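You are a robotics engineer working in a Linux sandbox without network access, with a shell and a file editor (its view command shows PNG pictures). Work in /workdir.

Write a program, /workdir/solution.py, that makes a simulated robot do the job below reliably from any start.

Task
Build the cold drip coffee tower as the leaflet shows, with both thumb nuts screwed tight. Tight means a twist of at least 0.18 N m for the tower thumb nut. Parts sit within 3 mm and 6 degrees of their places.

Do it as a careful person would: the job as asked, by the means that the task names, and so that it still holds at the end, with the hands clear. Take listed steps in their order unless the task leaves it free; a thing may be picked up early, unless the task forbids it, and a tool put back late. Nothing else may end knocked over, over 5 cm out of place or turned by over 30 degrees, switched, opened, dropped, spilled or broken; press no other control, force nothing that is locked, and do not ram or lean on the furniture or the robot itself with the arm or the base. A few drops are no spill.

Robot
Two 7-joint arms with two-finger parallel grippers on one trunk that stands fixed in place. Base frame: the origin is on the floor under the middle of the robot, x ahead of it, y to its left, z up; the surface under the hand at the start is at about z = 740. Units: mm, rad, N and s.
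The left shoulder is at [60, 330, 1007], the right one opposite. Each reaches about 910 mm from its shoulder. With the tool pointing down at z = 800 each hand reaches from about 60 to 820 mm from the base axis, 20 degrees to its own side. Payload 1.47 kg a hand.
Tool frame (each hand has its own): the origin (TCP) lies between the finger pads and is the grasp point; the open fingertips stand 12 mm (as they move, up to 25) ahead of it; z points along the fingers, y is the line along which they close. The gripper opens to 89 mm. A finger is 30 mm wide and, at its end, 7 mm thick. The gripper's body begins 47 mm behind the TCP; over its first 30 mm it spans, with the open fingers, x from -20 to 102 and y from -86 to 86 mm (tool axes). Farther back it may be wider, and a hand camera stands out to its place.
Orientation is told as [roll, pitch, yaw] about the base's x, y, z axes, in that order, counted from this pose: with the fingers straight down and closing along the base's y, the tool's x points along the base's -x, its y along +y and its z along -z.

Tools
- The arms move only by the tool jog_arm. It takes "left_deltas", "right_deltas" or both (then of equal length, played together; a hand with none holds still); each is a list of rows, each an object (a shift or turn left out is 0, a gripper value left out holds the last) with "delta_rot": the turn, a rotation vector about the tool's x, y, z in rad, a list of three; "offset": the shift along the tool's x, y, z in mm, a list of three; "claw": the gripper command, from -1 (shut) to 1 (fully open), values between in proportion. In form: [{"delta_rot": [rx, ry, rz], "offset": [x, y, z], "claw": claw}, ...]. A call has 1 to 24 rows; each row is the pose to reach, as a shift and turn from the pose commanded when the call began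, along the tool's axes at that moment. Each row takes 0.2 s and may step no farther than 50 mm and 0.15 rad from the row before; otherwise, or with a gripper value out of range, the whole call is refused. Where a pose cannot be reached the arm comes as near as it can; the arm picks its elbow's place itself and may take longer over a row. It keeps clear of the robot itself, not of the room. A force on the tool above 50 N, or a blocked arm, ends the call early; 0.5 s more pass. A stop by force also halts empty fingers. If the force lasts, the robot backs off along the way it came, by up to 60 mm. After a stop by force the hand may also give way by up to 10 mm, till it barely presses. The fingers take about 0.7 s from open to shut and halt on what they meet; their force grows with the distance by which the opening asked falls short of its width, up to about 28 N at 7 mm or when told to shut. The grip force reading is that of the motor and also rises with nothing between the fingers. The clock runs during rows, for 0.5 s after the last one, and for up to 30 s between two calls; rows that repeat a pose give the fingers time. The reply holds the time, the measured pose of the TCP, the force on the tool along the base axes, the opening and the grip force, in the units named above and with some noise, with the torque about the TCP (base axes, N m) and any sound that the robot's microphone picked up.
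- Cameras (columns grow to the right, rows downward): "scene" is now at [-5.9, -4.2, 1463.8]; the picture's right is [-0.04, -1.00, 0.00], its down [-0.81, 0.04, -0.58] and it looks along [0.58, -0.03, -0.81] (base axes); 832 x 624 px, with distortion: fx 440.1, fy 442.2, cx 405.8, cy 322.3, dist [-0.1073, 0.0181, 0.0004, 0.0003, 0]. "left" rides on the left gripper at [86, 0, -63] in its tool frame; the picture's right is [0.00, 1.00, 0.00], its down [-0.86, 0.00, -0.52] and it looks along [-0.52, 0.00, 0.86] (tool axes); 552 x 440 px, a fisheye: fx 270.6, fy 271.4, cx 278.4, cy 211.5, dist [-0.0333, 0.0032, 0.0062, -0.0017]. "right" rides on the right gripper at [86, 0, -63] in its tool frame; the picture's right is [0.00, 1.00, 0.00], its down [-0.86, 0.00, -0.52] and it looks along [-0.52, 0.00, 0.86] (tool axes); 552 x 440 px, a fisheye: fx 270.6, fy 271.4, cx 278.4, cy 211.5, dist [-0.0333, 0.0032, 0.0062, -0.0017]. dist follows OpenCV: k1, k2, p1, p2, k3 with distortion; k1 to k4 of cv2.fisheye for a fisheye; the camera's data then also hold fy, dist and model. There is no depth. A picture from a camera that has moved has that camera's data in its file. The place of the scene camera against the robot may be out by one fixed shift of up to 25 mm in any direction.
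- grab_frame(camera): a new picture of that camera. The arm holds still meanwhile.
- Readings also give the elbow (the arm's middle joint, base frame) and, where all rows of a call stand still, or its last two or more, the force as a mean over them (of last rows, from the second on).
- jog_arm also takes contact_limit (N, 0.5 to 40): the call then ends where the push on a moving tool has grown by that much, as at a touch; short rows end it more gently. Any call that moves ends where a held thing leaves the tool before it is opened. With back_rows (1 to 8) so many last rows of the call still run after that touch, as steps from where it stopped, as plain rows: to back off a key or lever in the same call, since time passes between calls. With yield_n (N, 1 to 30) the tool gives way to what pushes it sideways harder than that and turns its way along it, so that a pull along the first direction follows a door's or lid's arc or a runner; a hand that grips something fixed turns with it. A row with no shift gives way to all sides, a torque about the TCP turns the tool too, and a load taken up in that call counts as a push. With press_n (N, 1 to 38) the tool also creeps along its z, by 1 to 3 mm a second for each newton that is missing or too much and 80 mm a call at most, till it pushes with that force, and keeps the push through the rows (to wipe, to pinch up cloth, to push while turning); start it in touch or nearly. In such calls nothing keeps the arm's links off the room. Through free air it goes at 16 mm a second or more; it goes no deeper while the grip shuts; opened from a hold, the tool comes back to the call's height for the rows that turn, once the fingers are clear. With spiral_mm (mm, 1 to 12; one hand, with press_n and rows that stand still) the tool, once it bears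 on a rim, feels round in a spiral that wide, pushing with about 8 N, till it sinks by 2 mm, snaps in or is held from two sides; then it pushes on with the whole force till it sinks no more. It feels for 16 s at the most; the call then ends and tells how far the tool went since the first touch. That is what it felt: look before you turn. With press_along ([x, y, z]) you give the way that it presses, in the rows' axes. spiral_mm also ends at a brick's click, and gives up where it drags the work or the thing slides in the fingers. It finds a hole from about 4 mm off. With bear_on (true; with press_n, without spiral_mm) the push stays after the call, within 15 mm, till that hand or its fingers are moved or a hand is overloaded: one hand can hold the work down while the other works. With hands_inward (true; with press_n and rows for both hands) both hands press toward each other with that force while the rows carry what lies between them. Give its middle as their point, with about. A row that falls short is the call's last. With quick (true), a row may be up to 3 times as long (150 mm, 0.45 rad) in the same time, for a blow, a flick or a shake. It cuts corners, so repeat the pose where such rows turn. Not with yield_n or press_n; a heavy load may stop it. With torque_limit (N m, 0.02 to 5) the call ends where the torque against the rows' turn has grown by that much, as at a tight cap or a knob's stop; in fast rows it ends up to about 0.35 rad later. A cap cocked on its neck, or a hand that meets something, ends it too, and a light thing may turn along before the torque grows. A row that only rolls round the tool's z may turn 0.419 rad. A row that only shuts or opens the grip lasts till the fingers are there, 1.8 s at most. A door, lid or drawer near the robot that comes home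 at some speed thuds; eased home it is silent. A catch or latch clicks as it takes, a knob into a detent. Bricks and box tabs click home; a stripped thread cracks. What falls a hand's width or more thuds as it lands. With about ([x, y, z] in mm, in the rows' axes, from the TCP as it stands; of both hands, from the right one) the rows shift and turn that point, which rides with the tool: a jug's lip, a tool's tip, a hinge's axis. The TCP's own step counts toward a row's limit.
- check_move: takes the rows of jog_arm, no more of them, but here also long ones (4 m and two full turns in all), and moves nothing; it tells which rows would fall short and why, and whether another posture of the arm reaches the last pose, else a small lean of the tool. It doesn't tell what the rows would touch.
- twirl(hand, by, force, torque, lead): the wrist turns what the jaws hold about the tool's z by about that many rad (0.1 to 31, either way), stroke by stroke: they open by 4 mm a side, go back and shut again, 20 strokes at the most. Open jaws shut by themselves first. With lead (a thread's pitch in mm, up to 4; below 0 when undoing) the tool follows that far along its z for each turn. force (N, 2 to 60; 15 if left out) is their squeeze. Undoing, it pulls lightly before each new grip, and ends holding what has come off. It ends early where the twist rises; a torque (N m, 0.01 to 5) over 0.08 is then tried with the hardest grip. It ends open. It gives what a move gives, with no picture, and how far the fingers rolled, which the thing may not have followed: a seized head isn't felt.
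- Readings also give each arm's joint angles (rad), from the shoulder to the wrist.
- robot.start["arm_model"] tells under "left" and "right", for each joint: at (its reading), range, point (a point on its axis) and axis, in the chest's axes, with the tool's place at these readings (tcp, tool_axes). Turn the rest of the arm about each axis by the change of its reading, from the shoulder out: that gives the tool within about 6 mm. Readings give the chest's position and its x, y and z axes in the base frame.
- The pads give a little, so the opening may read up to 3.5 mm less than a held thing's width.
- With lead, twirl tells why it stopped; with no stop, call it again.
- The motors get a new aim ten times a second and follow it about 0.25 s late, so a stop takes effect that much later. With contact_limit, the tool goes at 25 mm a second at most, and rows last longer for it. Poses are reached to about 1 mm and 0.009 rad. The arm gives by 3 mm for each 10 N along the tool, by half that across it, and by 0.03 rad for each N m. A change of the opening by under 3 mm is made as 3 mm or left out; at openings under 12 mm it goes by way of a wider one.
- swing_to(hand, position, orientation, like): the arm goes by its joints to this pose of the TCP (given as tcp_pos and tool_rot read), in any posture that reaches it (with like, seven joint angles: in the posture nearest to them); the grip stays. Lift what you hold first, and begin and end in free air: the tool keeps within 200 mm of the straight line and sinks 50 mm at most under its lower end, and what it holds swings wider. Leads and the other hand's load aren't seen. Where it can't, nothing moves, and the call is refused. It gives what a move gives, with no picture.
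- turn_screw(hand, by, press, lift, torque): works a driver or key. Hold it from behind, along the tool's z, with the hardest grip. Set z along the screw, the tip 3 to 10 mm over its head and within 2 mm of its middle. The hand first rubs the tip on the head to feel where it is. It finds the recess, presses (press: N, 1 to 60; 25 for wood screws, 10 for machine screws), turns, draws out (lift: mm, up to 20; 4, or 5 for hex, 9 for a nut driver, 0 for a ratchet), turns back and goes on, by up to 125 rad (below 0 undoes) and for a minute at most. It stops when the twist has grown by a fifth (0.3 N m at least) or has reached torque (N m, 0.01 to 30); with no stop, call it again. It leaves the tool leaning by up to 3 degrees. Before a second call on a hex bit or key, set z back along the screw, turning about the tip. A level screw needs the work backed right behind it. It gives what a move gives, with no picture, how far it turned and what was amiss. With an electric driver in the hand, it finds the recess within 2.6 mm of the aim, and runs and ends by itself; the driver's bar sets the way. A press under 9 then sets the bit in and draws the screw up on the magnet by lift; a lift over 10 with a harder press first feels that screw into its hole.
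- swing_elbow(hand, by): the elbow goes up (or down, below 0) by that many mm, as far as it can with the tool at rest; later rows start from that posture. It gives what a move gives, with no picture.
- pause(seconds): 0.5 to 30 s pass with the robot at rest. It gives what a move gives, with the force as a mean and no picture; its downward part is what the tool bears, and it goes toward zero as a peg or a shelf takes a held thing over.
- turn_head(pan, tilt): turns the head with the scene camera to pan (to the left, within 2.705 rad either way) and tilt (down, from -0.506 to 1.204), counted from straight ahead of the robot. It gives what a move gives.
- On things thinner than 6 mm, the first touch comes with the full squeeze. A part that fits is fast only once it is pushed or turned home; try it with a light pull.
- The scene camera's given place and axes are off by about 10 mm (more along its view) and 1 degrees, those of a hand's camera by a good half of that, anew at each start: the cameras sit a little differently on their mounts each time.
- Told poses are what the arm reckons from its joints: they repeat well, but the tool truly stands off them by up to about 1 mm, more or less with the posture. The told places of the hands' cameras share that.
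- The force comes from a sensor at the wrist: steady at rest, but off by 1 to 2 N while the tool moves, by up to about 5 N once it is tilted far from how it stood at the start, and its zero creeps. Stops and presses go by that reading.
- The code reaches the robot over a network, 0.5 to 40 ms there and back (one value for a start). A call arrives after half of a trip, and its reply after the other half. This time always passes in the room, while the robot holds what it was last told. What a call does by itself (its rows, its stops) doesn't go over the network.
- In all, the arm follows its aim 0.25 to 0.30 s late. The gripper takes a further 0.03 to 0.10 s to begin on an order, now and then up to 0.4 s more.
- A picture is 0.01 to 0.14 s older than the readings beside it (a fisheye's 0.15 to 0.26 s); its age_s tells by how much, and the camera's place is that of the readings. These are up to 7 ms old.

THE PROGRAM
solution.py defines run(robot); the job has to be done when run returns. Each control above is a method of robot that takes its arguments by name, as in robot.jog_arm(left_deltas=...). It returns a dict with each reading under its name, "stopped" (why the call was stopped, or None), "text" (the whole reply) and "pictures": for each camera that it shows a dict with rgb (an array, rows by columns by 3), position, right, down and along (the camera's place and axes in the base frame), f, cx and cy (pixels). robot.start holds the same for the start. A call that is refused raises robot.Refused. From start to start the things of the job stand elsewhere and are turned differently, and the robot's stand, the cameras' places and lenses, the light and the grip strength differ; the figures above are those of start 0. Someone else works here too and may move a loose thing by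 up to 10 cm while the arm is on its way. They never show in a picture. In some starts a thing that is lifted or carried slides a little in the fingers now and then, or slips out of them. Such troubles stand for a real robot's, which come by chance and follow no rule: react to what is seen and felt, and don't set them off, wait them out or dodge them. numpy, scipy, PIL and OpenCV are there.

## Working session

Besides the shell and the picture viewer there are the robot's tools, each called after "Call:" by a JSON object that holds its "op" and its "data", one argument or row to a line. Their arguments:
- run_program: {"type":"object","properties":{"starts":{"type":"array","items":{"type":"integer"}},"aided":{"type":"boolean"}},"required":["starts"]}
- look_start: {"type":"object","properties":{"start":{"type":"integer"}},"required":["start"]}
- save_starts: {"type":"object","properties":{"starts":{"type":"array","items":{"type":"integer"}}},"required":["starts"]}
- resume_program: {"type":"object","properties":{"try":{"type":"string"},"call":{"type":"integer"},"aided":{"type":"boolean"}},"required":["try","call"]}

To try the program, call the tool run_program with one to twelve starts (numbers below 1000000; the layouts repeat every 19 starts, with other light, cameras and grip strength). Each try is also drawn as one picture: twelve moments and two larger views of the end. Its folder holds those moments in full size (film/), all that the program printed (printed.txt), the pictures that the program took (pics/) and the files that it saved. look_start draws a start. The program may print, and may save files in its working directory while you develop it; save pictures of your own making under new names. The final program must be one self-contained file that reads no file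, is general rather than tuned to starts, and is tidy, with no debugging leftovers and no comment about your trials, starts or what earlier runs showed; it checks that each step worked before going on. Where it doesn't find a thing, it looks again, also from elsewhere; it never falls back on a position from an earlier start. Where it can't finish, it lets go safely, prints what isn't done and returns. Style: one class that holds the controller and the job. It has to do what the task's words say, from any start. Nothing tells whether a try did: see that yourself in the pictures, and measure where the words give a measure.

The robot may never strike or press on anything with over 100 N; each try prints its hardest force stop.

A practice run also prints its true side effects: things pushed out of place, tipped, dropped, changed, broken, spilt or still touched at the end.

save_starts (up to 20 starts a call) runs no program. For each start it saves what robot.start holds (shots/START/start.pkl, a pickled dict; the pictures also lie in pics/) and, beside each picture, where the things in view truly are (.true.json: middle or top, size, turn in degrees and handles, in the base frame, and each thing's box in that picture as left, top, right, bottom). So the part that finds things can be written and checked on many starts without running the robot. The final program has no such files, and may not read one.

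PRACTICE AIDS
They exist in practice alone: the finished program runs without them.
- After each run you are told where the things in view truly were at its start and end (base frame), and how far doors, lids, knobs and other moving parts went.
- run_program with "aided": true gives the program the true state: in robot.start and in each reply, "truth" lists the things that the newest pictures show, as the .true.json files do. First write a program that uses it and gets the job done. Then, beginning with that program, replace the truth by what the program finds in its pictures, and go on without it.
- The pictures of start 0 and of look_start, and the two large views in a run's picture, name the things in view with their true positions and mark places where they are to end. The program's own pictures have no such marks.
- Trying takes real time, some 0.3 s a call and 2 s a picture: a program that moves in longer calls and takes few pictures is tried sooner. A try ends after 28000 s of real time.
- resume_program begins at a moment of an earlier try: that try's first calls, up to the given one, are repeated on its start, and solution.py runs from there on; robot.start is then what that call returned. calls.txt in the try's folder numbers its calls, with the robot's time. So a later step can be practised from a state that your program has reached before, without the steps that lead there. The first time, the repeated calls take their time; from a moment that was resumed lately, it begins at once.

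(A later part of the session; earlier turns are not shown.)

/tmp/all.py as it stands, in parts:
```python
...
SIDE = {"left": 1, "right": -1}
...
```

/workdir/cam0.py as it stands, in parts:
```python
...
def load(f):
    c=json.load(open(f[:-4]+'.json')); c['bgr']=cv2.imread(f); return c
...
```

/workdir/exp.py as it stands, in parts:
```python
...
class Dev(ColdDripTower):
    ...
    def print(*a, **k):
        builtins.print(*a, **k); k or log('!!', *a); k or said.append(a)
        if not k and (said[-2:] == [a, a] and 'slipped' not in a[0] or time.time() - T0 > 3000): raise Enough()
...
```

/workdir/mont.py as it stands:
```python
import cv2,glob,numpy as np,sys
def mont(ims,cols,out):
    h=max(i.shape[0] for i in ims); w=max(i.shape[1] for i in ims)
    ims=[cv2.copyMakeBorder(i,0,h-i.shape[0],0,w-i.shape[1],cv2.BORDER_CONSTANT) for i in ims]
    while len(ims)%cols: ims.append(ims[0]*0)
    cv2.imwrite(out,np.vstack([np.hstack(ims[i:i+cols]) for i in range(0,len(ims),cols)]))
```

```bash
cd /workdir; cat src/55_track.py
```

```text
    # ------------------------------------------------------------------ keeping track

    def sweep(self, hand, shift):
        """Pictures of the table from those survey poses that a hand gets to."""
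        views = []
        for pose in SURVEY:
            for extra in (0, 45):
                end = self.raised(self.sided(hand, np.add(pose, shift)), extra)
                path = self.route(hand, self.pose(hand), end, self.width(hand), self.obstacles(hand))
                if path:
                    self.go(hand, path)
                    views.append(self.look(hand))
                    break
        self.park(hand)
        return views

    def survey(self, seat=None, first=0):
        """Looks over the table, from new places each time, until it is known where every part is."""
        views = []
        for shift in np.roll(SURVEY_SHIFTS, -first, 0):
            for hand in SIDE:
                new = self.sweep(hand, shift)
                if not self.mount[hand].any():
                    self.calibrate(hand, new)
                views += new
            if self.tower:
                self.find_tower(views)
            for thing in self.loose():
                if self.measure(thing, views, 2.0, (3, 2)) < 0.85 * thing.score - 0.05:
                    self.things.remove(thing)
            known = list(self.things)
            self.find(views)
            if seat and sum(thing.kind == seat.kind for thing in known) < SHAPES[seat.kind].count:
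                seat = self.unless_filled(seat, views, [thing for thing in self.loose(seat.kind) if thing not in known])
            self.tower = self.tower or self.known("base")
            error = np.median([self.lowest(thing) - self.table for thing in self.loose() + self.tower[:1]] or [0])
            self.table += error * (abs(error) > 4 and self.clutter is None)
            for thing in self.loose() + self.tower[:1]:
                self.settle(thing)
            if self.tower and not any(self.missing(kind) for kind, _, _ in STEPS):
                break
        if not self.tower:
            raise Trouble("the base was not found")
        if self.clutter is None:
            self.map_clutter(views)

    def unless_filled(self, seat, views, finds):
        """Gives a seat back, unless its lost part is more likely in it than where the finds have it; then that is recorded."""
        seat = self.seat(seat.kind, seat.foot, seat.along)
        scores = [thing.score * (np.linalg.norm(thing.p - seat.p) > 12) for thing in finds] + [0] * self.missing(seat.kind)
        if self.sits(seat, views) < max(min(scores), SEATED):
            return seat
        if not self.missing(seat.kind):
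            self.things.remove(finds[np.argmin(scores)])
        self.record(seat)
        return None

    def settle(self, thing):
        """Rids a measured pose of small errors, by laying the thing flat on what bears it."""
        middle, axis = self.middle(thing), thing.R[:, 2]
        if abs(axis[2]) < 0.05 and thing.kind != "nozzle":
            axis = axis * [1, 1, 0]
        elif np.hypot(*axis[:2]) < (0.03 if self.parting(thing, self.others(thing)) < 3 else 0.14):
            axis = axis * UP
        thing.R = self.least_turn(thing.R[:, 2], axis) @ thing.R
        thing.p += middle - self.middle(thing)
        floor = self.floor(self.middle(thing)[None], thing)[0] if thing.solids[0, 6] else self.table
        if abs(self.lowest(thing) - floor) < 4:
            thing.p[2] += floor - self.lowest(thing)

    def fit_tower(self, views, shift):
        """Fits the tower as a whole to the views, keeping its heights. Gives its edges' support."""
        others, heights = self.loose(), [thing.p[2] for thing in self.tower]
        self.fit(self.tower, views, [1e-4, 1e-4, 0.01 * shift, shift, shift, 0.3], (6, 4, 3, 2), others)
        for thing, height in zip(self.tower, heights):
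            thing.p[2] = height
        return self.support(self.tower, views, others)[0]

    def find_tower(self, views):
        """Follows the tower to where the views show it."""
        base = self.tower[0]
        if self.fit_tower(self.best_views(base, views, 7), 3.0) > 0.36:
            return
        guesses = self.flat_guesses("base", views) + [self.thing("base", base.p, base.R)]
        self.things.remove(base)
        best = max(guesses, key=lambda guess: self.measure(guess, views, 4.0, (4, 3, 2)))
        self.things.append(base)
        turn = (self.yaw(best) - self.yaw(base) + np.pi / 2) % np.pi - np.pi / 2
        for thing, moved in zip(self.tower, self.shifted(self.tower, best.p, self.yaw(base) + turn)):
            thing.p, thing.R = moved.p, moved.R
        self.fit_tower(self.best_views(base, views, 7), 3.0)

    def confirm(self, part, view):
        """Measures a part from close by, also searching a little way around where it should be."""
        shifts, moved = np.mgrid[-12:13, -12:13, :1].reshape(3, -1).T, self.copy(part)
        moved.p += shifts[self.edge_scores(part, shifts, [view]).argmax()]
        score, moved.score = self.measure(part, [view], 4.0, (8, 5, 3, 2)), self.measure(moved, [view], 2.0, (4, 3, 2))
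        if moved.score > max(score + 0.1, 0.35):
            part.p, part.R = moved.p, moved.R
        elif score < 0.27:
            self.refute(part)
            raise Trouble(f"the {part.kind} is no longer where it was")
        self.settle(part)

    def check_around(self, part, view):
        """Makes sure that the things near a part, as far as the view shows them, have not been moved."""
        for thing in self.loose():
            if np.linalg.norm(thing.p - part.p) < 260 and thing not in self.doubted:
                others, trial = self.others(thing), self.copy(thing)
                self.fit([trial], [view], [1e-4, 1e-4, 0.01, 1.5, 1.5, 0.5], (4, 3, 2), others)
                score, count = self.support([trial], [view], others)
                if score < 0.25 and count > 0.5 * len(self.outline(thing, view.eye, 4.0)[0]):
                    self.doubted.append(thing)
                    raise Trouble(f"the {thing.kind} is no longer where it was")

    def gauge(self, view):
        """Measures how the load sits in the fingers, where it may have slid or turned."""
        pose = self.pose(self.load.hand)
        tool, part, others, view.carried = self.axes(pose), self.load.thing, self.tower, []
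        shifts = np.mgrid[-14:15, :1, -14:15].reshape(3, -1).T @ tool.T
        slid = []
        for angle in np.linspace(-0.4, 0.4, 17):
            turn, grip = self.turn(tool[:, 1] * angle), pose[:3] + 15 * tool[:, 2]
            trial = self.thing(part.kind, turn @ (part.p - grip) + grip, turn @ part.R)
            scores = self.edge_scores(trial, shifts, [view])
            trial.p, trial.score = trial.p + shifts[scores.argmax()], scores.max()
            slid.append(trial)
        kept, slid = self.copy(part), max(slid, key=lambda trial: trial.score)
        self.fit([kept], [view], [0.004, 0.004, 0.004, 1.0, 0.5, 0.7], (4, 3, 2, 1.5), others, tool)
        self.fit([slid], [view], [0.004, 0.04, 0.004, 1.0, 0.5, 1.0], (4, 3, 2, 1.5), others, tool)
        kept.score, slid.score = self.support([kept], [view], others)[0], self.support([slid], [view], others)[0]
        change = np.linalg.norm(self.middle(slid) - self.middle(kept)) + 40 * np.linalg.norm(slid.R[:, 2] - kept.R[:, 2])
        best = slid if slid.score - kept.score > (0.1 if kept.score < 0.3 else 0.08 + 0.02 * change) else kept
        if best.score < 0.25:
            raise Trouble(f"the {part.kind} does not sit in the fingers as it should")
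        part.p, part.R, view.carried = best.p, best.R, [best]
        self.hold(part)

    def hold(self, part):
        """Notes how the load sits in the tool, from where it is known to be."""
        pose = self.pose(self.load.hand)
        self.load.p, self.load.R = (part.p - pose[:3]) @ self.axes(pose), self.axes(pose).T @ part.R

    def sight(self, seat, views):
        """Measures where a seat is, on the tower as a whole and then on the thing that takes the part."""
        if self.fit_tower(views, 3.0) < 0.25:
            raise Trouble("the tower is no longer where it was")
        holder, height = seat.holder, seat.holder.p[2]
        self.fit([holder], views, [1e-4, 1e-4, 1e-4 if holder.solids[0, 6] else 0.01, 0.8, 0.8, 0.3], (3, 2, 1.5), self.others(holder))
        holder.p[2] = height
        seat.p[:2], seat.R = (holder.p + seat.along * holder.R[:, 0])[:2], self.tower[0].R

    def sits(self, seat, views):
        """How well the views support a part at its final place in a seat."""
        home = np.r_[seat.p[:2], self.table + seat.foot]
        part = self.thing(seat.kind, home, seat.R)
        views = self.best_views(part, views, 7)
        self.fit([part], views, [0.02, 0.02, 0.01, 1.5, 1.5, 1.5], (5, 3, 2), self.tower)
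        return self.support([part], views, self.tower)[0] * (np.linalg.norm(part.p - home) < 3.0 and part.R[2, 2] > np.cos(0.1))

    def record(self, seat):
        """Enters the part of a seat as built in."""
        seat = self.seat(seat.kind, seat.foot, seat.along)
        part = self.thing(seat.kind, np.r_[seat.p[:2], self.table + seat.foot], seat.R)
        self.things.append(part)
        self.tower.append(part)
```

```bash
cd /workdir; cat src/60_job.py src/99_tail.py
```

```text
    # ------------------------------------------------------------------ handling parts

    def pick(self, plan):
        hand, part = plan.hand, plan.part
        self.go(hand, self.way(hand, self.raised(plan.pick, HOVER)))
        self.set_fingers(hand, plan.opening)
        part.p, part.R = plan.stance.p, plan.stance.R
        view = self.look(hand)
        self.confirm(part, view)
        self.check_around(part, view)
        pose = self.holding(hand, plan.grasp, part, [plan.spin])[0]
        self.go(hand, [self.raised(pose, HOVER - 5)])
        if self.go(hand, [pose], 4.0, touch=6.0):
            raise Trouble(f"the fingers met something on the way to the {part.kind}")
        self.set_fingers(hand, 0)
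        short = (pose - self.pose(hand))[:3] @ self.axes(pose) * [1, 0, 1]
        self.load = Record(hand=hand, thing=part, R=plan.grasp.R, p=plan.grasp.p + short, width=plan.grasp.width)
        if not self.holds():
            raise Trouble(f"the fingers missed the {part.kind}")
        self.lift(hand, HOVER, 14.0)

    def over(self, seat, foot):
        """The pose of the tool that holds its load in line over a seat, with the foot at that height."""
        hand, part = self.load.hand, self.load.thing
        twist = 0 if part.solids[0, 6] else (self.yaw(seat) - self.yaw(part) + np.pi / 2) % np.pi - np.pi / 2
        R = self.turn(UP * twist) @ self.least_turn(part.R[:, 2], seat.R[:, 2]) @ self.axes(self.pose(hand))
        return self.pose_of(hand, np.r_[seat.p[:2], foot] - R @ self.load.p, R)

    def sink(self, foot, step):
        """Lowers the load until its foot is at that height or it meets something. Tells whether it met something."""
        depth = self.load.thing.p[2] - foot
        count = int(np.ceil(depth / step / 22))
        return any(self.lift(self.load.hand, -depth / count, step, TOUCH * (1 + (step > 2))) for _ in range(count))

    def side_looks(self, hand):
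        """Pictures from either side of where the hand is, as far as it has room, to see past its load."""
        here, views = self.pose(hand), []
        bodies = self.obstacles(hand)
        for side in (-1, 1):
            there = here + np.r_[side * 45 * self.axes(here)[:2, 1], 0, 0, 0, 0]
            if (self.room(self.between([here, there], 15, 1), self.width(hand), bodies, self.load).min() > 8
                    and np.isfinite(self.strain(hand, there[None], bodies)[0])):
                self.go(hand, [there], 30.0)
                views.append(self.look(hand))
                if self.load.thing.solids[0, 6]:
                    break
        self.go(hand, [here], 30.0)
        return views

    def aim_at(self, seat):
        """Brings the load just over a seat, looking and correcting until little is left to correct."""
        hand = self.load.hand
        views = self.side_looks(hand) if seat.kind in ON_RODS else []
        for _ in range(4):
            views.append(self.look(hand))
            self.gauge(views[-1])
            self.sight(seat, views)
            here, pose = self.pose(hand), self.over(seat, seat.entry + 7)
            bodies = self.obstacles(hand)
            if self.room(self.raised(pose, np.linspace(0, seat.p[2] - seat.entry - 7, 8)), self.width(hand), bodies).min() < -2:
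                raise Trouble(f"the {seat.kind} has slid too far to be set in")
            if self.go(hand, [np.r_[pose[:2], max(here[2], pose[2]), pose[3:]], pose], 5.0, touch=8.0):
                raise Trouble(f"the {seat.kind} met something over its seat")
            if np.linalg.norm((pose - here)[:3]) < 2:
                return

    def work_in(self, seat):
        """Lowers the load into its seat, feeling around for the way on where it catches. Tells whether it got home."""
        hand, part, home = self.load.hand, self.load.thing, seat.p[2]
        deepest, misses = np.inf, 0
        while misses < len(PECKS):
            if home + 14 < part.p[2] < seat.entry - 14 and not misses:
                self.sink(home + 7, 4.0)
            elif not self.sink(max(home - 6, part.p[2] - 21), 1.0) and part.p[2] < home - 4:
                if part.kind == "nut":
                    self.flip(part)
                    self.hold(part)
                    part.sided = True
                    raise Trouble("the nut does not take the thread this way up")
                raise Trouble(f"nothing bears the {part.kind} in its seat")
            inside = part.p[2] < seat.entry - 3
            if inside and part.p[2] < home + (3.0 if misses > 1 else 1.8):
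                return True
            if part.p[2] < deepest - 1.5:
                deepest, misses, aim = part.p[2], 0, self.raised(self.pose(hand), 3.0)
            else:
                twist = 0 if part.solids[0, 6] else 0.012 * (0, 1, -1)[misses % 3]
                self.go(hand, [np.r_[self.pose(hand)[:2], aim[2:]], aim + np.r_[PECKS[misses], 0, twist, 0, 0] * (0.5 if inside else 1)], 5.0)
                misses += 1
        return False

    def insert(self, plan, seat):
        """Takes the load to its seat in the tower and lowers it all the way in."""
        hand, part = plan.hand, plan.part
        path = self.low_way(hand, self.raised(plan.place, plan.rise))
        if len(path) > 1 and np.allclose(path[-2][:2], path[-1][:2]):
            path.pop()
        self.go(hand, path, 30.0)
        for _ in range(2):
            self.aim_at(seat)
            if self.work_in(seat):
                return
            self.lift(hand, seat.entry + GAP - part.p[2], 5.0)
        raise Trouble(f"the {part.kind} does not go into its seat")

    def let_go(self):
        load, self.load = self.load, None
        self.set_fingers(load.hand, load.width + RELEASE)

    def draw_back(self, hand, rise):
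        """Raises the open hand off a part. Gives a picture taken on the way."""
        self.lift(hand, min(rise, 35.0), 8.0)
        view = self.look(hand)
        if rise > 35:
            self.lift(hand, rise - 35)
        return view

    def tighten(self, plan):
        """Runs the nut down its thread, with the tool set upright on it, until the twist has twice risen to the torque."""
        hand, tight = plan.hand, 0
        start = np.r_[self.middle(plan.part)[:2], plan.place[2], self.pose(hand)[3], 0, 0]
        self.go(hand, [start], 5.0)
        for _ in range(10):
            left = self.pose(hand)[2] - start[2] + THREAD_LENGTH
            by, lead = (min(2 * np.pi * left / THREAD_PITCH, 31.0), THREAD_PITCH) if left > 1.5 else (20.0, 0)
            self.note(self.robot.twirl(hand=hand, by=by, force=15, torque=NUT_TORQUE, lead=lead))
            tight = tight + 1 if "torque asked for" in (self.reading["stopped"] or "") else 0
            if tight == 2:
                return True
        return False

    def set_down(self, spots):
        """Sets the load on the table at the first of these spots that it can be taken to."""
        hand, part = self.load.hand, self.load.thing
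        width, bodies = self.width(hand), self.obstacles(hand)
        for spot in spots:
            places = self.holding(hand, self.load, spot, self.spins(spot))
            cost = self.rate(hand, self.raised(places, 1.0), HOVER, [(width, bodies), (min(width + RELEASE, FULLY_OPEN), bodies + [spot])])
            above = self.raised(places[(cost + 0.1 * np.abs(places[:, 3] - self.pose(hand)[3])).argmin()], HOVER)
            path = np.isfinite(cost.min()) and self.route(hand, self.pose(hand), above, width, bodies, self.load)
            if path:
                self.go(hand, path, 30.0)
                self.gauge(self.look(hand))
                self.go(hand, [self.over(spot, spot.p[2] + HOVER - 5)])
                if self.sink(spot.p[2] + 7, 4.0) or not self.sink(spot.p[2] - 6, 1.0):
                    self.lift(hand, HOVER)
                    continue
                self.let_go()
                view = self.draw_back(hand, HOVER)
                if abs(spot.R[2, 2]) > 0.99:
                    part.p[2], part.R = spot.p[2], spot.R
                    self.confirm(part, view)
                self.park(hand)
                return
        raise Trouble(f"there is no place to set the {part.kind} down")

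    def relocate(self, part, seat=None, keep_off=()):
        """Moves a part to a free spot; with a seat, to one from which it can be taken there. Tells whether it did."""
        for rider in self.riders(part) if part.kind == "plate" else ():
            if not self.relocate(rider, keep_off=keep_off):
                return False
        grasps = list(self.usable(self.grasps(part.kind), part))
        for spot in self.free_spots(part, keep_off):
            plan = self.plan([part], spot, grasps)
            if plan and (seat is None or self.plan_from(spot, part, seat)):
                self.pick(plan)
                self.set_down([spot])
                return True
        return False

    def right(self, part):
        """Turns a fallen part toward standing and looks where it has come to rest. Tells whether it did."""
        found = part.solids[0, 6] and self.tilt(part) > 10 and self.plan_righting(part)
        if found:
            self.pick(found[0])
            self.set_down(found[1:])
            self.things.remove(part)
            self.survey()
            for thing in self.loose(part.kind):
                if part.sided and (not thing.sided or abs(thing.R[2, 2]) < 0.5) and np.linalg.norm(thing.p - part.p) < 90:
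                    thing.sided = True
                    if thing.R[:, 2] @ part.R[:, 2] < 0:
                        self.flip(thing)
        return bool(found)

    def rake(self, plate):
        """Draws a plate that lies too far off to be gripped nearer, with the shut fingers behind it. Tells whether it did."""
        plan = self.plan_rake(plate)
        if plan:
            self.go(plan.hand, self.way(plan.hand, self.raised(plan.start, HOVER)))
            self.set_fingers(plan.hand, 0)
            self.confirm(plate, self.look(plan.hand))
            self.go(plan.hand, [self.raised(plan.start, HOVER - 5)])
            if not self.go(plan.hand, [plan.start], 4.0, touch=6.0):
                self.go(plan.hand, [plan.end], 4.0, touch=10.0)
            self.lift(plan.hand, HOVER, 10.0)
            self.things.remove(plate)
            self.park(plan.hand)
            self.survey()
        return bool(plan)

    def make_way(self, seat):
        """Moves one thing so that a part for the seat can be taken there: what stands on it, itself or a neighbour."""
        parts = self.loose(seat.kind)
        for part in parts:
            if part.kind == "plate" and self.riders(part) and self.relocate(self.riders(part)[0]):
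                return
        if any(self.relocate(part, seat) for part in filter(self.ready, parts)) or any(map(self.rake if seat.kind == "plate" else self.right, parts)):
            return
        nearby = [(self.distance(self.middle(thing)[None], parts, 200.0)[0], i, thing) for i, thing in enumerate(self.loose())
                  if SHAPES[thing.kind].band and thing not in parts]
        if not any(self.relocate(thing) for gap, _, thing in sorted(nearby)[:3] if gap < 110):
            for part in parts:
                self.refute(part)
            raise Trouble(f"no {seat.kind} can be taken to its seat")

    def drag_base(self):
        """Pulls the base toward the robot by one of its rods, after clearing its way."""
        for pull in self.pulls()[:12]:
            plan = self.plan_pull(pull)
            if plan and all(self.relocate(thing, keep_off=pull.swept) for thing in pull.blockers):
                break
        else:
            raise Trouble("the base can't be brought within reach")
        hand, base = plan.hand, self.tower[0]
        self.go(hand, self.way(hand, self.raised(plan.pose, plan.rise)))
        self.set_fingers(hand, 38)
        rod = self.seat("post", SLAB, pull.along)
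        before = rod.p.copy()
        self.sight(rod, [self.look(hand)])
        pose = plan.pose + np.r_[rod.p - before, 0, 0, 0]
        if self.go(hand, [self.raised(pose, plan.rise), pose], 5.0, touch=6.0):
            raise Trouble("the fingers met something on the way down the rod")
        self.set_fingers(hand, 0)
        self.go(hand, [pose + np.r_[pull.shift, 0, 0, 0]], 5.0, touch=25.0)
        self.set_fingers(hand, 38)
        end = pull.swept[-1]
        for thing, moved in zip(self.tower, self.shifted(self.tower, end.p, self.yaw(end))):
            thing.p, thing.R = moved.p, moved.R
        self.lift(hand, plan.rise, 12.0)
        self.park(hand)
        self.survey()

    # ------------------------------------------------------------------ the job

    def install(self, kind, foot, along):
        """Carries out one step of the leaflet."""
        for _ in range(4):
            if not self.in_reach(self.tower[0]) and not any(thing.kind in ON_RODS for thing in self.tower):
                self.drag_base()
        seat = self.seat(kind, foot, along)
        if not self.loose(kind):
            raise Trouble(f"no {kind} was found")
        for _ in range(8):
            plan = self.plan(list(filter(self.ready, self.loose(kind))), seat)
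            if plan:
                break
            self.make_way(seat)
        else:
            raise Trouble(f"no {kind} can be taken to its seat")
        self.pick(plan)
        self.insert(plan, seat)
        self.let_go()
        self.things.remove(plan.part)
        if kind == "nut":
            self.tight += self.tighten(plan)
        if self.sits(seat, [self.draw_back(plan.hand, plan.rise + THREAD_LENGTH)]) < SEATED:
            raise Trouble(f"the {kind} does not sit as it should")
        self.record(seat)
        self.park(plan.hand)

    def clear_hands(self):
        """Sets down what is held and parks both hands."""
        if self.load is not None:
            hand, part = self.load.hand, self.load.thing
            if self.holds():
                if self.distance(np.r_[part.p[:2], self.table][None], self.tower[:1])[0] < 40:
                    self.lift(hand, max(self.table + ROD_TOP + GAP - self.lowest(part), 5.0), 10.0)
                spots = list(self.free_spots(part))
                self.set_down(itertools.chain(spots, self.leaning(part, spots, self.tilt(part))))
            else:
                self.let_go()
                self.things.remove(part)
        for hand in SIDE:
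            if self.route(hand, self.pose(hand), self.sided(hand, PARK), self.width(hand), self.obstacles(hand)) is None:
                self.lift(hand, max(self.table + 300 - self.pose(hand)[2], 20.0), 10.0)
            self.park(hand)

    def unfold(self):
        """Takes both arms from where they start to where they park."""
        for hand in SIDE:
            self.lift(hand, self.table + PARK[2] - self.pose(hand)[2])
        for hand in SIDE:
            self.swing(hand, self.sided(hand, PARK))

    def build(self):
        """Works through the leaflet. After each setback it frees its hands and looks over the table again."""
        steps = [(kind, foot, along) for kind, foot, places in STEPS for along in places]
        setbacks, sure = np.zeros(len(steps) + 1, int), bool(self.tower)
        while len(self.tower) <= len(steps) and setbacks.max() < 6:
            step = max(len(self.tower) - 1, 0)
            try:
                if sure:
                    self.install(*steps[step])
                else:
                    self.clear_hands()
                    self.survey(self.tower and self.seat(*steps[step]), max(setbacks[step] - 1, 0))
                    sure = True
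            except (Trouble, self.robot.Refused) as trouble:
                print(f"Setback: {trouble}")
                setbacks[step] += 1
                sure = False
        try:
            self.clear_hands()
        except (Trouble, self.robot.Refused) as trouble:
            print(f"The hands could not be parked: {trouble}")
        left = [f"{kind} not built in" for kind, _, _ in steps[max(len(self.tower) - 1, 0):]]
        left += ["nut not tight"] * (sum(thing.kind == "nut" for thing in self.tower) - self.tight)
        print("Not done: " + ", ".join(left) if left else "The tower is built and both nuts are tight.")


def run(robot):
    tower = ColdDripTower(robot)
    tower.unfold()
    tower.build()
```

```bash
cd /workdir; cat exp.py dev.py t31.py t32.py build.sh st.py; ls runs | tr '\n' ' '
```

```text
# ======================= development only =======================
import os, pickle, sys, time, traceback
FAST, DROPS, SCRAMBLE = True, 0, True
import resource
class Enough(BaseException): pass
class Counter:
    def __init__(s, robot, n): s._r, s.n, s.start, s.Refused = robot, n, robot.start, robot.Refused
    def __getattr__(s, name):
        f = getattr(s._r, name)
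        def call(**kw):
            s.n += 1
            if name == 'jog_arm' and s.__dict__.get('drop') is not None:
                for row in [v for k, v in kw.items() if k.endswith('_deltas')][0]:
                    s.drop[0] -= 1
                    if s.drop[0] == 0: row['claw'] = min(2 * (s.drop[1] + 8) / 89 - 1, 1); LOG.write('!! FORCED DROP\n')
                    if s.drop[0] == -2: row['claw'] = -1.0
                if s.drop[0] <= -2: s.drop = None
            r = f(**kw); s.last = r
            for t in r.get('truth', []) if name == 'grab_frame' else (): s.__dict__.setdefault('seen', {})[t['name'], tuple(np.round(np.array(t['centre']) / 8))] = t
            if name == 'check_move': LOG.write(f"   #{s.n} check {r['text'][:150]!r}\n")
            elif name != 'grab_frame':
                h = kw.get('hand') or [k for k in kw if k.endswith('_deltas')][0][:-7]
                LOG.write(f"   #{s.n} {name} {h[0]} t{r['t']:.0f} {r[h+'_tcp_pos']} {r[h+'_tool_rot']} F{r[h+'_contact_force']} w{r[h+'_grip_width']} {kw.get('contact_limit','')} {(r['stopped'] or '')[:60]}"+(f" q{r[h+'_joint angles']}" if name=='swing_to' or not kw.get('contact_limit') else '')+"\n")
            else: s.pics = s.__dict__.get('pics', 0) + 1; LOG.write(f"   #{s.n} pic {kw['camera']} no.{s.pics}\n")
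            LOG.flush()
            return r
        return call
def log(*a): LOG.write(' '.join(map(str, a)) + '\n'); LOG.flush()
def plain(x):
    if isinstance(x, Record): return {'__rec__': {k: plain(v) for k, v in vars(x).items()}}
    return x
STATE = ('mount', 'table', 'top', 'clutter', 'features', 'tight')
def dump(T):
    return dict({k: getattr(T, k) for k in STATE}, arms={h: vars(a) for h, a in T.arms.items()}, things=[vars(t) for t in T.things], tower=[T.things.index(t) for t in T.tower])
def restore(T, d):
    for k in STATE: setattr(T, k, d.get(k, 0))
    T.arms = {h: Record(**a) for h, a in d['arms'].items()}; T.things = [Record(**t) for t in d['things']]; T.tower = [T.things[i] for i in d['tower']]
def short(t): return f"{t.kind}{np.round(t.p,1)}t{np.degrees(np.arccos(np.clip(t.R[2,2],-1,1))):.1f}"
class Dev(ColdDripTower):
    def install(s, kind, foot, along):
        log(f"== {kind} {foot} {along} call {s.robot.n} real {time.time()-T0:.0f}"); print(kind[:3], end=' ')
        s.save(); super().install(kind, foot, along)
    def save(s):
        d = dump(s)
        if os.path.exists('clutter.pkl'): d['clutter'] = None
        else: pickle.dump(s.clutter.astype(np.float32) if s.clutter is not None else None, open('clutter.pkl', 'wb')); d['clutter'] = None
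        pickle.dump(d, open(f'state_{s.robot.n}.pkl', 'wb'))
    def lift(s, hand, by, step=25.0, touch=None):
        if s.load is not None and by == HOVER and step == 14.0:
            s.picks = getattr(s, 'picks', 0) + 1
            if s.picks in s.drill: s.robot.drop = [s.drill[s.picks], s.width(hand)]
        return super().lift(hand, by, step, touch)
    def aim_at(s, seat):
        if s.robot.__dict__.get('drop') and s.robot.drop[0] > 0: s.robot.drop = None
        super().aim_at(seat)
    def survey(s, *a):
        log('== survey', s.robot.n); s.robot.seen = {}
        if s.tower: s.save()
        super().survey(*a)
        log('truth', ' '.join(f"{t['name'].split()[-1]}{t['centre']}t{t['tilt']}" for t in s.robot.seen.values() if t['tilt'] > 1 or t['foot_top_z'][0] > 745 or t['foot_top_z'][0] < 700))
        log('found', ' '.join(f"{short(t)}s{getattr(t,'score',0):.2f}" for t in s.things), 'missing', [k for k in SHAPES if s.missing(k)], s.table)
    def pick(s, p):
        s.before = None
        log(f"pick {p.hand} {short(p.part)} tilt {np.degrees(p.grasp.tilt):.0f} grasp {p.grasp.p.round(1)} open {p.opening} pick {p.pick.round(2)} place {p.place.round(2)}"); super().pick(p)
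    def support(s, things, views, others=()):
        r = super().support(things, views, others); who = sys._getframe(1).f_code.co_name
        if who == 'measure': who = sys._getframe(2).f_code.co_name
        if who in ('confirm', 'gauge', 'fit_tower', 'sits', 'moved_near'): log(f"  {who} {short(things[0])} s{r[0]:.2f} n{r[1]}")
        return r
    def look(s, hand):
        v = super().look(hand)
        if s.tower: pickle.dump(dict(things=[vars(t).copy() for t in s.things], mount=s.mount, opening=v.opening, tower=[s.things.index(t) for t in s.tower]), open(f'look_{s.robot.pics}.pkl', 'wb'))
        return v
    def gauge(s, view):
        a = s.load.p.copy(); super().gauge(view); log(f"  load {s.load.p.round(1)} change {(s.load.p-a).round(1)}")
    def sight(s, seat, views):
        super().sight(seat, views); log(f"  seat {seat.p.round(1)} yaw {s.yaw(seat):.3f}")
    def sink(s, foot, step):
        r = super().sink(foot, step); log(f"  sink to {foot:.1f} -> {s.load.thing.p.round(1)} {r}"); return r
    def tighten(s, plan):
        return True if FAST else super().tighten(plan)
    def sits(s, seat, views):
        if FAST and seat.kind == 'nut': seat = Record(**dict(vars(seat), foot=seat.foot + 7))
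        r = super().sits(seat, views); return r
    def attempt(s, f):
        for _ in range(4):
            try: return f()
            except (Trouble, s.robot.Refused) as e:
                print(f'Setback: {e}')
                try: s.clear_hands(); s.survey()
                except (Trouble, s.robot.Refused) as e: print(f'Setback2: {e}'); s.clear_hands(); s.survey()
    def scramble(s, kinds):
        s.survey()
        for kind in kinds:
            keep, n = LEANS.get(kind, (90,)), SHAPES[kind].count
            if not s.loose(kind): continue
            last = lambda: s.loose(kind)[-1]
            for lean in (108,) if kind in ('funnel', 'spreader') else (125,) if kind == 'lid' else (101, 165):
                LEANS[kind] = (lean,); log('== SCRAMBLE', kind, lean); s.save()
                def tip():
                    part = last(); found = s.plan_righting(part)
                    if not found: return log('!! cannot scramble')
                    s.pick(found[0]); s.set_down(found[1:]); s.things.remove(part); s.survey()
                if s.loose(kind): s.attempt(tip)
            LEANS[kind] = keep; log('== RIGHT', kind)
            if kind == 'nut':
                other = s.loose('nut')[0]; ready = s.ready; s.ready = lambda p: p is not other
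                s.attempt(lambda: s.install('nut', 192, -ROD_X)); s.ready = ready; continue
            for _ in range(5):
                if not s.loose(kind) or s.tilt(last()) < 5: break
                s.save()
                if not s.attempt(lambda: s.ready(last()) and s.relocate(last()) or s.right(last())): log('!! cannot right'); break
            log('== DONE', s.loose(kind) and short(last()))
    def clear_hands(s):
        log('== clear', s.robot.n); super().clear_hands()
MIX = [("funnel", "beaker", "nut"), ("lid", "basket", "nut"), ("spreader", "cup", "nozzle"), ("lid", "flask", "funnel"), ("spreader", "beaker", "nut")]
def run(robot):
    global LOG, T0, print
    LOG, T0 = open('log.txt', 'w'), time.time(); np.set_printoptions(suppress=True, linewidth=200)
    import builtins
    said = []
    def print(*a, **k):
        builtins.print(*a, **k); k or log('!!', *a); k or said.append(a)
        if not k and (said[-2:] == [a, a] and 'slipped' not in a[0] or time.time() - T0 > 3000): raise Enough()
    rng = np.random.default_rng(int(abs(robot.start['left_tcp_pos'][0] * 1000 + robot.start['right_tcp_pos'][1] * 10)))
    Dev.drill = {int(i): int(rng.integers(3, 24)) for i in rng.choice(np.arange(1, 17 + DROPS), DROPS, replace=False)}
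    try:
        if 'arm_model' in robot.start and robot.start['t'] == 0: T = Dev(Counter(robot, 0)); T.unfold(); T.scramble(MIX[int(rng.integers(99)) % len(MIX)]) if SCRAMBLE else T.build()
        else:
            d, n = open('/workdir/resume.txt').read().split(); st = pickle.load(open(f'/workdir/runs/{d}/state_{n}.pkl', 'rb'))
            st['clutter'] = pickle.load(open(f'/workdir/runs/{d}/clutter.pkl', 'rb'))
            robot.start = dict(pickle.load(open('/workdir/shots/0/start.pkl', 'rb')), **robot.start)
            T = Dev(Counter(robot, int(n))); restore(T, st); T.build()
    except Enough: pass
    except Exception:
        log(traceback.format_exc()); raise
    log('real', round(time.time() - T0), 'cpu', round(time.process_time()), 'rss', resource.getrusage(resource.RUSAGE_SELF).ru_maxrss // 1024, 'began', round(T0) % 100000)
import glob,json,pickle,time,sys,os
src=''.join(open(f).read() for f in sorted(glob.glob('/workdir/src/*.py')))
exec(compile(src,'/tmp/all.py','exec')); open('/tmp/all.py','w').write(src)
from mont import mont
np.set_printoptions(precision=2,suppress=True,linewidth=200)
class Fake:
    def __init__(s,st): s.start=pickle.load(open(f'/workdir/shots/{st%19}/start.pkl','rb'))
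def pic(f):
    c=json.load(open(f[:-4]+'.json')); c['rgb']=cv2.imread(f)[...,::-1].copy(); return f.split('_')[-1][:-4],c
DIRS=[f'runs/009_start{i}' for i in range(12)]+['runs/008_start14']
def load_survey(d,calib=True,skip=4,n=16):
    T=ColdDripTower(Fake(int(d.split('start')[-1])))
    V=[T.view(*pic(f),88.9) for f in sorted(glob.glob(d+'/pics/*.png'))[skip:skip+n]]
    if calib:
        for h in SIDE: T.calibrate(h,[v for v in V if v.hand==h])
    return T,V
def draw(T,v,things,sc=3,crop=None,occ=()):
    im=cv2.resize(v.rgb[...,::-1],None,fx=sc,fy=sc,interpolation=cv2.INTER_CUBIC); U=[]
    for t in things:
        P,_=T.outline(t,v.eye,3.0 if sc>1.9 else 4.0); P=P[~T.hidden(v.eye,P,[v.fingers]+[o for o in list(things)+list(occ) if o is not t],-0.2)]
        for u in (T.project(v,P)+0.5)*sc-0.5: cv2.circle(im,tuple(np.round(u*16).astype(int).tolist()),12,(0,255,0),-1,cv2.LINE_AA,4); U.append(u)
    if crop:
        c=np.mean(U,0) if U else np.array(im.shape[1::-1])/2
        im=cv2.getRectSubPix(im,(crop,crop),(float(round(c[0])),float(round(c[1]))))
    return cv2.rotate(im,cv2.ROTATE_180)
AB={'amber filter cup':'cup','beaker funnel':'funnel','blue water flask':'flask','brass drip nozzle':'nozzle','coffee beaker':'beaker','drip tower base':'base','mesh basket':'basket','spreader lid':'spreader','tower plate':'plate','tower post':'post','tower thumb nut':'nut','wooden flask lid':'lid','drilled wooden block':'block'}
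def truth(d):
    out=[]
    for t in json.load(open(d+'/truth.json'))['truth']:
        if t['name'] in AB and not any(o['kind']==AB[t['name']] and np.linalg.norm(np.subtract(o['centre'],t['centre']))<4 for o in out): out.append(dict(t,kind=AB[t['name']]))
    return out
def cached(d):
    f='/tmp/mount_'+d.split('/')[-1]+'.pkl'; T,V=load_survey(d,not os.path.exists(f))
    if not os.path.exists(f): pickle.dump((T.mount,T.features),open(f,'wb'))
    T.mount,T.features=pickle.load(open(f,'rb'))
    for v in V: T.aim(v,T.mount[v.hand])
    return T,V
def from_truth(T,t):
    R=T.turn(UP*np.radians(t['yaw'])); return T.thing(t['kind'],np.array(t['centre'][:2]+[t['foot_top_z'][0]]),R)
def tiltof(t): return np.degrees(np.arccos(np.clip(t.R[2,2],-1,1)))
def desc(T,t): m=T.middle(t); return f"{t.kind}({m[0]:.0f},{m[1]:.0f},z{T.lowest(t):.0f},t{tiltof(t):.0f} s{getattr(t,'score',0):.2f})"
def compare(T,d):
    tr=truth(d); used=set(); msg=[]
    for t in tr:
        c=[(np.linalg.norm((T.middle(x)-t['centre'])[:2])+0.5*abs(T.lowest(x)-t['foot_top_z'][0]),i) for i,x in enumerate(T.things) if x.kind==t['kind']]
        e,i=min(c) if c else (999,-1)
        if e<(9 if t['tilt'] else 5) and (abs(tiltof(T.things[i])-t['tilt'])<8 or abs(180-tiltof(T.things[i])-t['tilt'])<8 and t['kind'] in REVERSIBLE): used.add(i)
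        else: msg.append(f"MISS {t['kind']}{t['centre']}t{t['tilt']}")
    return msg,[x for i,x in enumerate(T.things) if i not in used]

def world(d):
    T=ColdDripTower(Fake(int(d.split('start')[-1]))); T.things,T.top,T.clutter=pickle.load(open('/tmp/things_'+d.split('/')[-1]+'.pkl','rb')); return T

def state(d,n=None):
    """Controller restored from a run's checkpoint (the first by default)."""
    ns=sorted(int(f.split('_')[-1][:-4]) for f in glob.glob(d+'/state_*.pkl')); n=n or ns[0]
    st=pickle.load(open(f'{d}/state_{n}.pkl','rb')); T=ColdDripTower(Fake(int(d.split('start')[-1])))
    for k in ('mount','table','top','features'): setattr(T,k,st[k])
    T.clutter=pickle.load(open(d+'/clutter.pkl','rb')); T.arms={h:Record(**a) for h,a in st['arms'].items()}
    T.things=[Record(**t) for t in st['things']]; T.tower=[T.things[i] for i in st['tower']]
    for t in T.things: t.solids=SHAPES[t.kind].solids; t.sided=getattr(t,"sided",t.kind not in REVERSIBLE)
    T.pose=lambda h:T.sided(h,PARK); T.width=lambda h:40.; T.can_follow=lambda h,p:True
    return T
def views(T,d,nos):
    F=sorted(glob.glob(f'{d}/pics/*.png')); out=[]
    for n in nos:
        f=f'{d}/look_{n}.pkl'; out.append(T.view(*pic(F[2+n]),pickle.load(open(f,'rb'))['opening'] if os.path.exists(f) else 88.9))
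    return out
from dev import *
import re
def surveys(d):
    """(first picture no, last picture no, found line, truth line, state no) of each survey"""
    out=[]; cur=None
    for l in open(d+'/log.txt'):
        if l.startswith('== survey'): cur=dict(n=int(l.split()[2]),pics=[])
        elif cur and ' pic ' in l: cur['pics'].append(int(l.split('no.')[1]))
        elif cur and l.startswith('truth'): cur['truth']=l
        elif cur and l.startswith('found'): cur['found']=l; out.append(cur); cur=None
    return out
def after(d,s):
    T=state(d); T.things=[]
    st=sorted(int(f.split('_')[-1][:-4]) for f in glob.glob(d+'/state_*.pkl')); nxt=[n for n in st if n>s['n']]
    return state(d,nxt[0]) if nxt else None
if __name__=='__main__':
  for d in ('runs/022_start5','runs/022_start12','runs/022_start2','runs/022_start9'):
    for s in surveys(d)[:5]:
        T=after(d,s)
        if T is None: continue
        V=views(T,d,s['pics'][:16]); out=[]
        for t in T.loose():
            if t.solids[0,6] and abs(t.R[2,2])>.99 and t.kind not in REVERSIBLE:
                a,b=T.copy(t),T.flipped(t); T.things.remove(t); sa,sb=T.measure(a,V,2.,(3,2,1.5)),T.measure(b,V,2.,(3,2,1.5)); T.things.append(t)
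                if t.R[2,2]<0: sa,sb=sb,sa
                if s['n']==0 or t.R[2,2]<0 or sb>sa-.1 or re.search(t.kind+r'[^ ]* [^ ]* [^ ]*t180',s['truth']): out.append(f"{t.kind} up{sa:.2f}/inv{sb:.2f}")
        print(d[9:],s['n'],*out,re.findall(r'(\w+)\[[^]]*\]t180',s['truth']))
from t31 import *
d='runs/022_start0'; s=surveys(d)[0]; print(len(s['pics'])); T=state(d); V=views(T,d,s['pics'][:16]); T.tower=[]
ad=T.adopt
def adopt(g,v,l):
    ad(g,v,l); print(l,[desc(T,t) for t in sorted(g,key=lambda t:-t.score)])
T.adopt=adopt; T.find(V)
b=T.thing('beaker',[523,457,740],np.eye(3)); print(T.measure(b,V,2.,(3,2)),b.p,T.plausible(b),T.top,T.gap(T.middle(b)[None]+20*UP,[],20.))
cv2.imwrite('/tmp/o.png',np.hstack([draw(T,v,[b],3,330) for v in T.best_views(b,V,4)]))
#!/bin/bash
cd /workdir; cat src/*.py > solution.py; [ "$1" = exp ] && cat exp.py >> solution.py; python -m py_compile solution.py && wc -l solution.py
import sys,glob,re,numpy as np
for d in sorted(glob.glob(f'runs/{sys.argv[1]}_*')):
    L=open(d+'/log.txt').read().split('\n'); out=[]; cur=None
    for l in L:
        if l.startswith('pick'):
            w=l.split(); cur=dict(n=w[2].split('[')[0][:4]+':'+w[1][0]+re.search(r'tilt (\S+)',l)[1],sinks=0,x=''); out.append(cur)
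        elif cur is None: continue
        elif l.startswith('  sink'): cur['sinks']+=1
        elif l.startswith('  load'):
            c=np.array(re.search(r'change \[(.*)\]',l)[1].split(),float)
            if np.abs(c).max()>1.8: cur['x']+=f' slid{c.tolist()}'
        elif l.startswith('  sits') or l.startswith('  confirm') or l.startswith('  fit_tower'):
            s=float(re.search(r' s(\S+)',l[10:])[1])
            if s<.4: cur['x']+=f' {l.split()[0][:4]}{s}'
        elif l.startswith('!!'): cur['x']+=' !!'+l[12:42]
    print(d[5:],L[-2][:10],' '.join(c['n']+(f"*{c['sinks']}" if c['sinks']>4 else '')+(f"<{c['x'].strip()}>" if c['x'] else '') for c in out))
002_start0 003_start0 004_start0 005_start0 006_start0 007_start3 008_start14 009_start0 009_start1 009_start10 009_start11 009_start2 009_start3 009_start4 009_start5 009_start6 009_start7 009_start8 009_start9 010_start0 011_start0 012_start0 013_start0 014_start0 015_start0 016_start0 017_start0 018_start0 019_start1 019_start11 019_start14 019_start3 020_start10 020_start15 020_start18 020_start2 020_start4 020_start5 020_start6 020_start7 020_start8 020_start9 021_start1 021_start10 021_start12 021_start13 021_start14 021_start16 021_start17 021_start18 021_start4 021_start6 021_start7 021_start8 022_start0 022_start11 022_start12 022_start2 022_start3 022_start5 022_start7 022_start9 
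```

```bash
cd /workdir; export OMP_NUM_THREADS=1; cat > t33.py <<'EOF'
from dev import *
import collections
by=collections.defaultdict(list)
for d in sorted(glob.glob('runs/0[12]*_start*')):
    fs=glob.glob(d+'/state_*.pkl')
    if not fs: continue
    st=pickle.load(open(sorted(fs)[0],'rb'))
    by[int(d.split('start')[-1])].append((d[5:8],st['mount'],st['table']))
for s in sorted(by):
    for r,m,t in by[s]:
        print(s,r,*[f"{h[0]} rot{np.degrees(m[h][:3]).round(2)} p{m[h][3:].round(1)}" for h in SIDE],round(t,1))
EOF
python t33.py
```

```text
0 018 l rot[ 0.45  0.2  -0.32] p[-0.1  1.8 -6.7] r rot[ 0.01 -0.06 -0.08] p[-0.7 -0.6  1.2] 740.0
0 022 l rot[ 3.14 -0.42 -0.57] p[ -4.9 -20.   -2.8] r rot[-0.1  -0.03 -0.26] p[-0.5 -0.3  0.9] 740.0
1 019 l rot[ 0.83 -0.38  0.25] p[-2.   1.6 -5.4] r rot[-0.43 -0.58 -0.44] p[ 6.  -0.5 12.9] 740.0
1 021 l rot[ 0.81 -0.39  0.31] p[-2.1  1.6 -5.3] r rot[-0.42 -0.54 -0.48] p[ 6.1 -0.5 12.9] 740.0
2 020 l rot[ 0.04  0.2  -0.04] p[-4.   1.3 -7. ] r rot[ 0.39  0.64 -0.69] p[ 0.9 -1.1  0.7] 740.0
2 022 l rot[ 0.05  0.1  -0.01] p[-4.3  1.3 -6.9] r rot[ 0.38  0.74 -0.68] p[ 1.1 -1.1  0.8] 740.0
3 019 l rot[ 0.61  0.2  -0.22] p[ 5.3 -6.4 -3.6] r rot[-0.07  0.33 -0.08] p[ 4.8  6.3 -2.8] 740.0
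3 022 l rot[ 0.6   0.22 -0.24] p[ 5.4 -6.4 -3.6] r rot[-0.15  0.24 -0.1 ] p[ 4.6  6.5 -2.8] 740.0
4 020 l rot[ 0.13 -0.04 -0.37] p[ 1.3 -1.9 -4.8] r rot[ 0.06 -0.33  1.06] p[-2.9 -1.8 -4.2] 740.0
4 021 l rot[ 0.16 -0.21 -0.18] p[ 0.8 -2.  -4.7] r rot[ 0.01 -0.38  1.  ] p[-2.9 -1.7 -4.4] 740.0
5 020 l rot[ 0.23 -0.08 -0.69] p[3.3 4.7 7.5] r rot[ 0.41 -0.1   0.17] p[ 3.6 -9.7 11.2] 740.0
5 022 l rot[ 0.21 -0.05 -0.7 ] p[3.4 4.8 7.4] r rot[ 0.43 -0.14  0.17] p[ 3.6 -9.8 11.2] 740.0
6 020 l rot[ 0.14 -0.61 -0.66] p[ 2.8  4.5 -4. ] r rot[ 0.07 -0.08  0.42] p[-4.3 -8.2 -5.3] 740.0
6 021 l rot[ 0.15 -0.56 -0.68] p[ 2.9  4.5 -4. ] r rot[-0.05  0.03  0.33] p[-3.9 -8.  -5.4] 740.0
7 020 l rot[-0.19  0.26  0.3 ] p[-7.3  1.2 -2.5] r rot[-0.55  0.13  0.15] p[-0.7  4.2 -5.7] 740.0
7 021 l rot[-0.19  0.23  0.3 ] p[-7.3  1.2 -2.6] r rot[-0.54  0.09  0.11] p[-0.8  4.2 -5.7] 740.0
7 022 l rot[-0.19  0.25  0.3 ] p[-7.3  1.1 -2.6] r rot[-0.51  0.1   0.22] p[-0.9  4.2 -5.8] 740.0
8 020 l rot[-0.27 -0.2  -0.12] p[-1.3  2.5 16.6] r rot[-0.07 -0.53  0.26] p[ 4.  -4.9 -5.5] 740.0
8 021 l rot[-0.26 -0.15 -0.34] p[-1.   2.7 16.4] r rot[-0.11 -0.56  0.11] p[ 4.2 -4.8 -5.5] 740.0
9 020 l rot[-0.18  0.1   0.03] p[ 2.7 -0.7  9.4] r rot[ 0.46 -0.14 -0.66] p[-0.9  4.3  0.3] 740.0
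9 022 l rot[-0.15  0.08  0.02] p[ 2.7 -0.8  9.4] r rot[ 0.43 -0.11 -0.68] p[-0.8  4.4  0.3] 740.0
10 020 l rot[ 0.34 -0.49 -0.63] p[0.8 4.1 2.2] r rot[-0.56 -0.12 -0.4 ] p[-2.6 -0.1  3.8] 740.0
10 021 l rot[ 0.33 -0.5  -0.58] p[0.7 4.1 2.3] r rot[-0.51 -0.12 -0.23] p[-2.8 -0.2  3.8] 740.0
11 019 l rot[-0.19 -0.75 -0.23] p[ 3.3  4.4 -3.2] r rot[ 0.22 -0.84 -0.16] p[ 2.7 -0.6  2.6] 740.0
11 022 l rot[ 0.67 -1.47 -0.56] p[ -2.3   0.7 -11.5] r rot[ 0.18 -0.87 -0.15] p[ 2.7 -0.5  2.7] 740.0
12 021 l rot[0.08 0.2  0.1 ] p[-1.9  2.6 -0.8] r rot[ 0.72  0.5  -0.8 ] p[2.5 6.9 1.5] 740.0
12 022 l rot[0.01 0.2  0.12] p[-2.   2.8 -0.8] r rot[ 0.71  0.44 -0.83] p[2.4 7.  1.5] 740.0
13 021 l rot[-0.05 -0.09  0.3 ] p[ 2.5 -2.4 -6.3] r rot[ 0.14 -0.34  0.19] p[-3.1 -4.7  2.5] 740.0
14 019 l rot[-0.05  0.29 -0.14] p[7.3 7.3 9.7] r rot[ 0.39 -0.35 -0.11] p[ -7.6   4.6 -14.5] 740.0
14 021 l rot[-0.1   0.26 -0.14] p[7.2 7.3 9.7] r rot[ 0.41 -0.23 -0.06] p[ -7.3   4.6 -14.6] 740.0
15 020 l rot[ 1.07  0.44 -0.12] p[ 0.5 -0.1  2.7] r rot[0.09 0.57 0.45] p[ 6.5  3.3 -6.1] 740.0
16 021 l rot[ 0.47 -0.15 -0.17] p[ 1.9 -3.3 -8.1] r rot[ 0.12  0.05 -0.4 ] p[5.1 7.2 0.5] 740.0
17 021 l rot[-0.19 -0.12  0.03] p[-2.3  3.8  5.4] r rot[ 0.59 -0.23  0.07] p[-3.5 -3.9 -7.3] 740.0
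18 020 l rot[-0.19  0.06 -0.65] p[-1.7  2.1 -7.3] r rot[ 0.58  0.1  -0.44] p[-4.6 -4.2 -3. ] 740.0
18 021 l rot[-0.16  0.12 -0.68] p[-1.5  2.1 -7.2] r rot[ 0.65  0.12 -0.54] p[-4.4 -4.3 -3. ] 740.0
```

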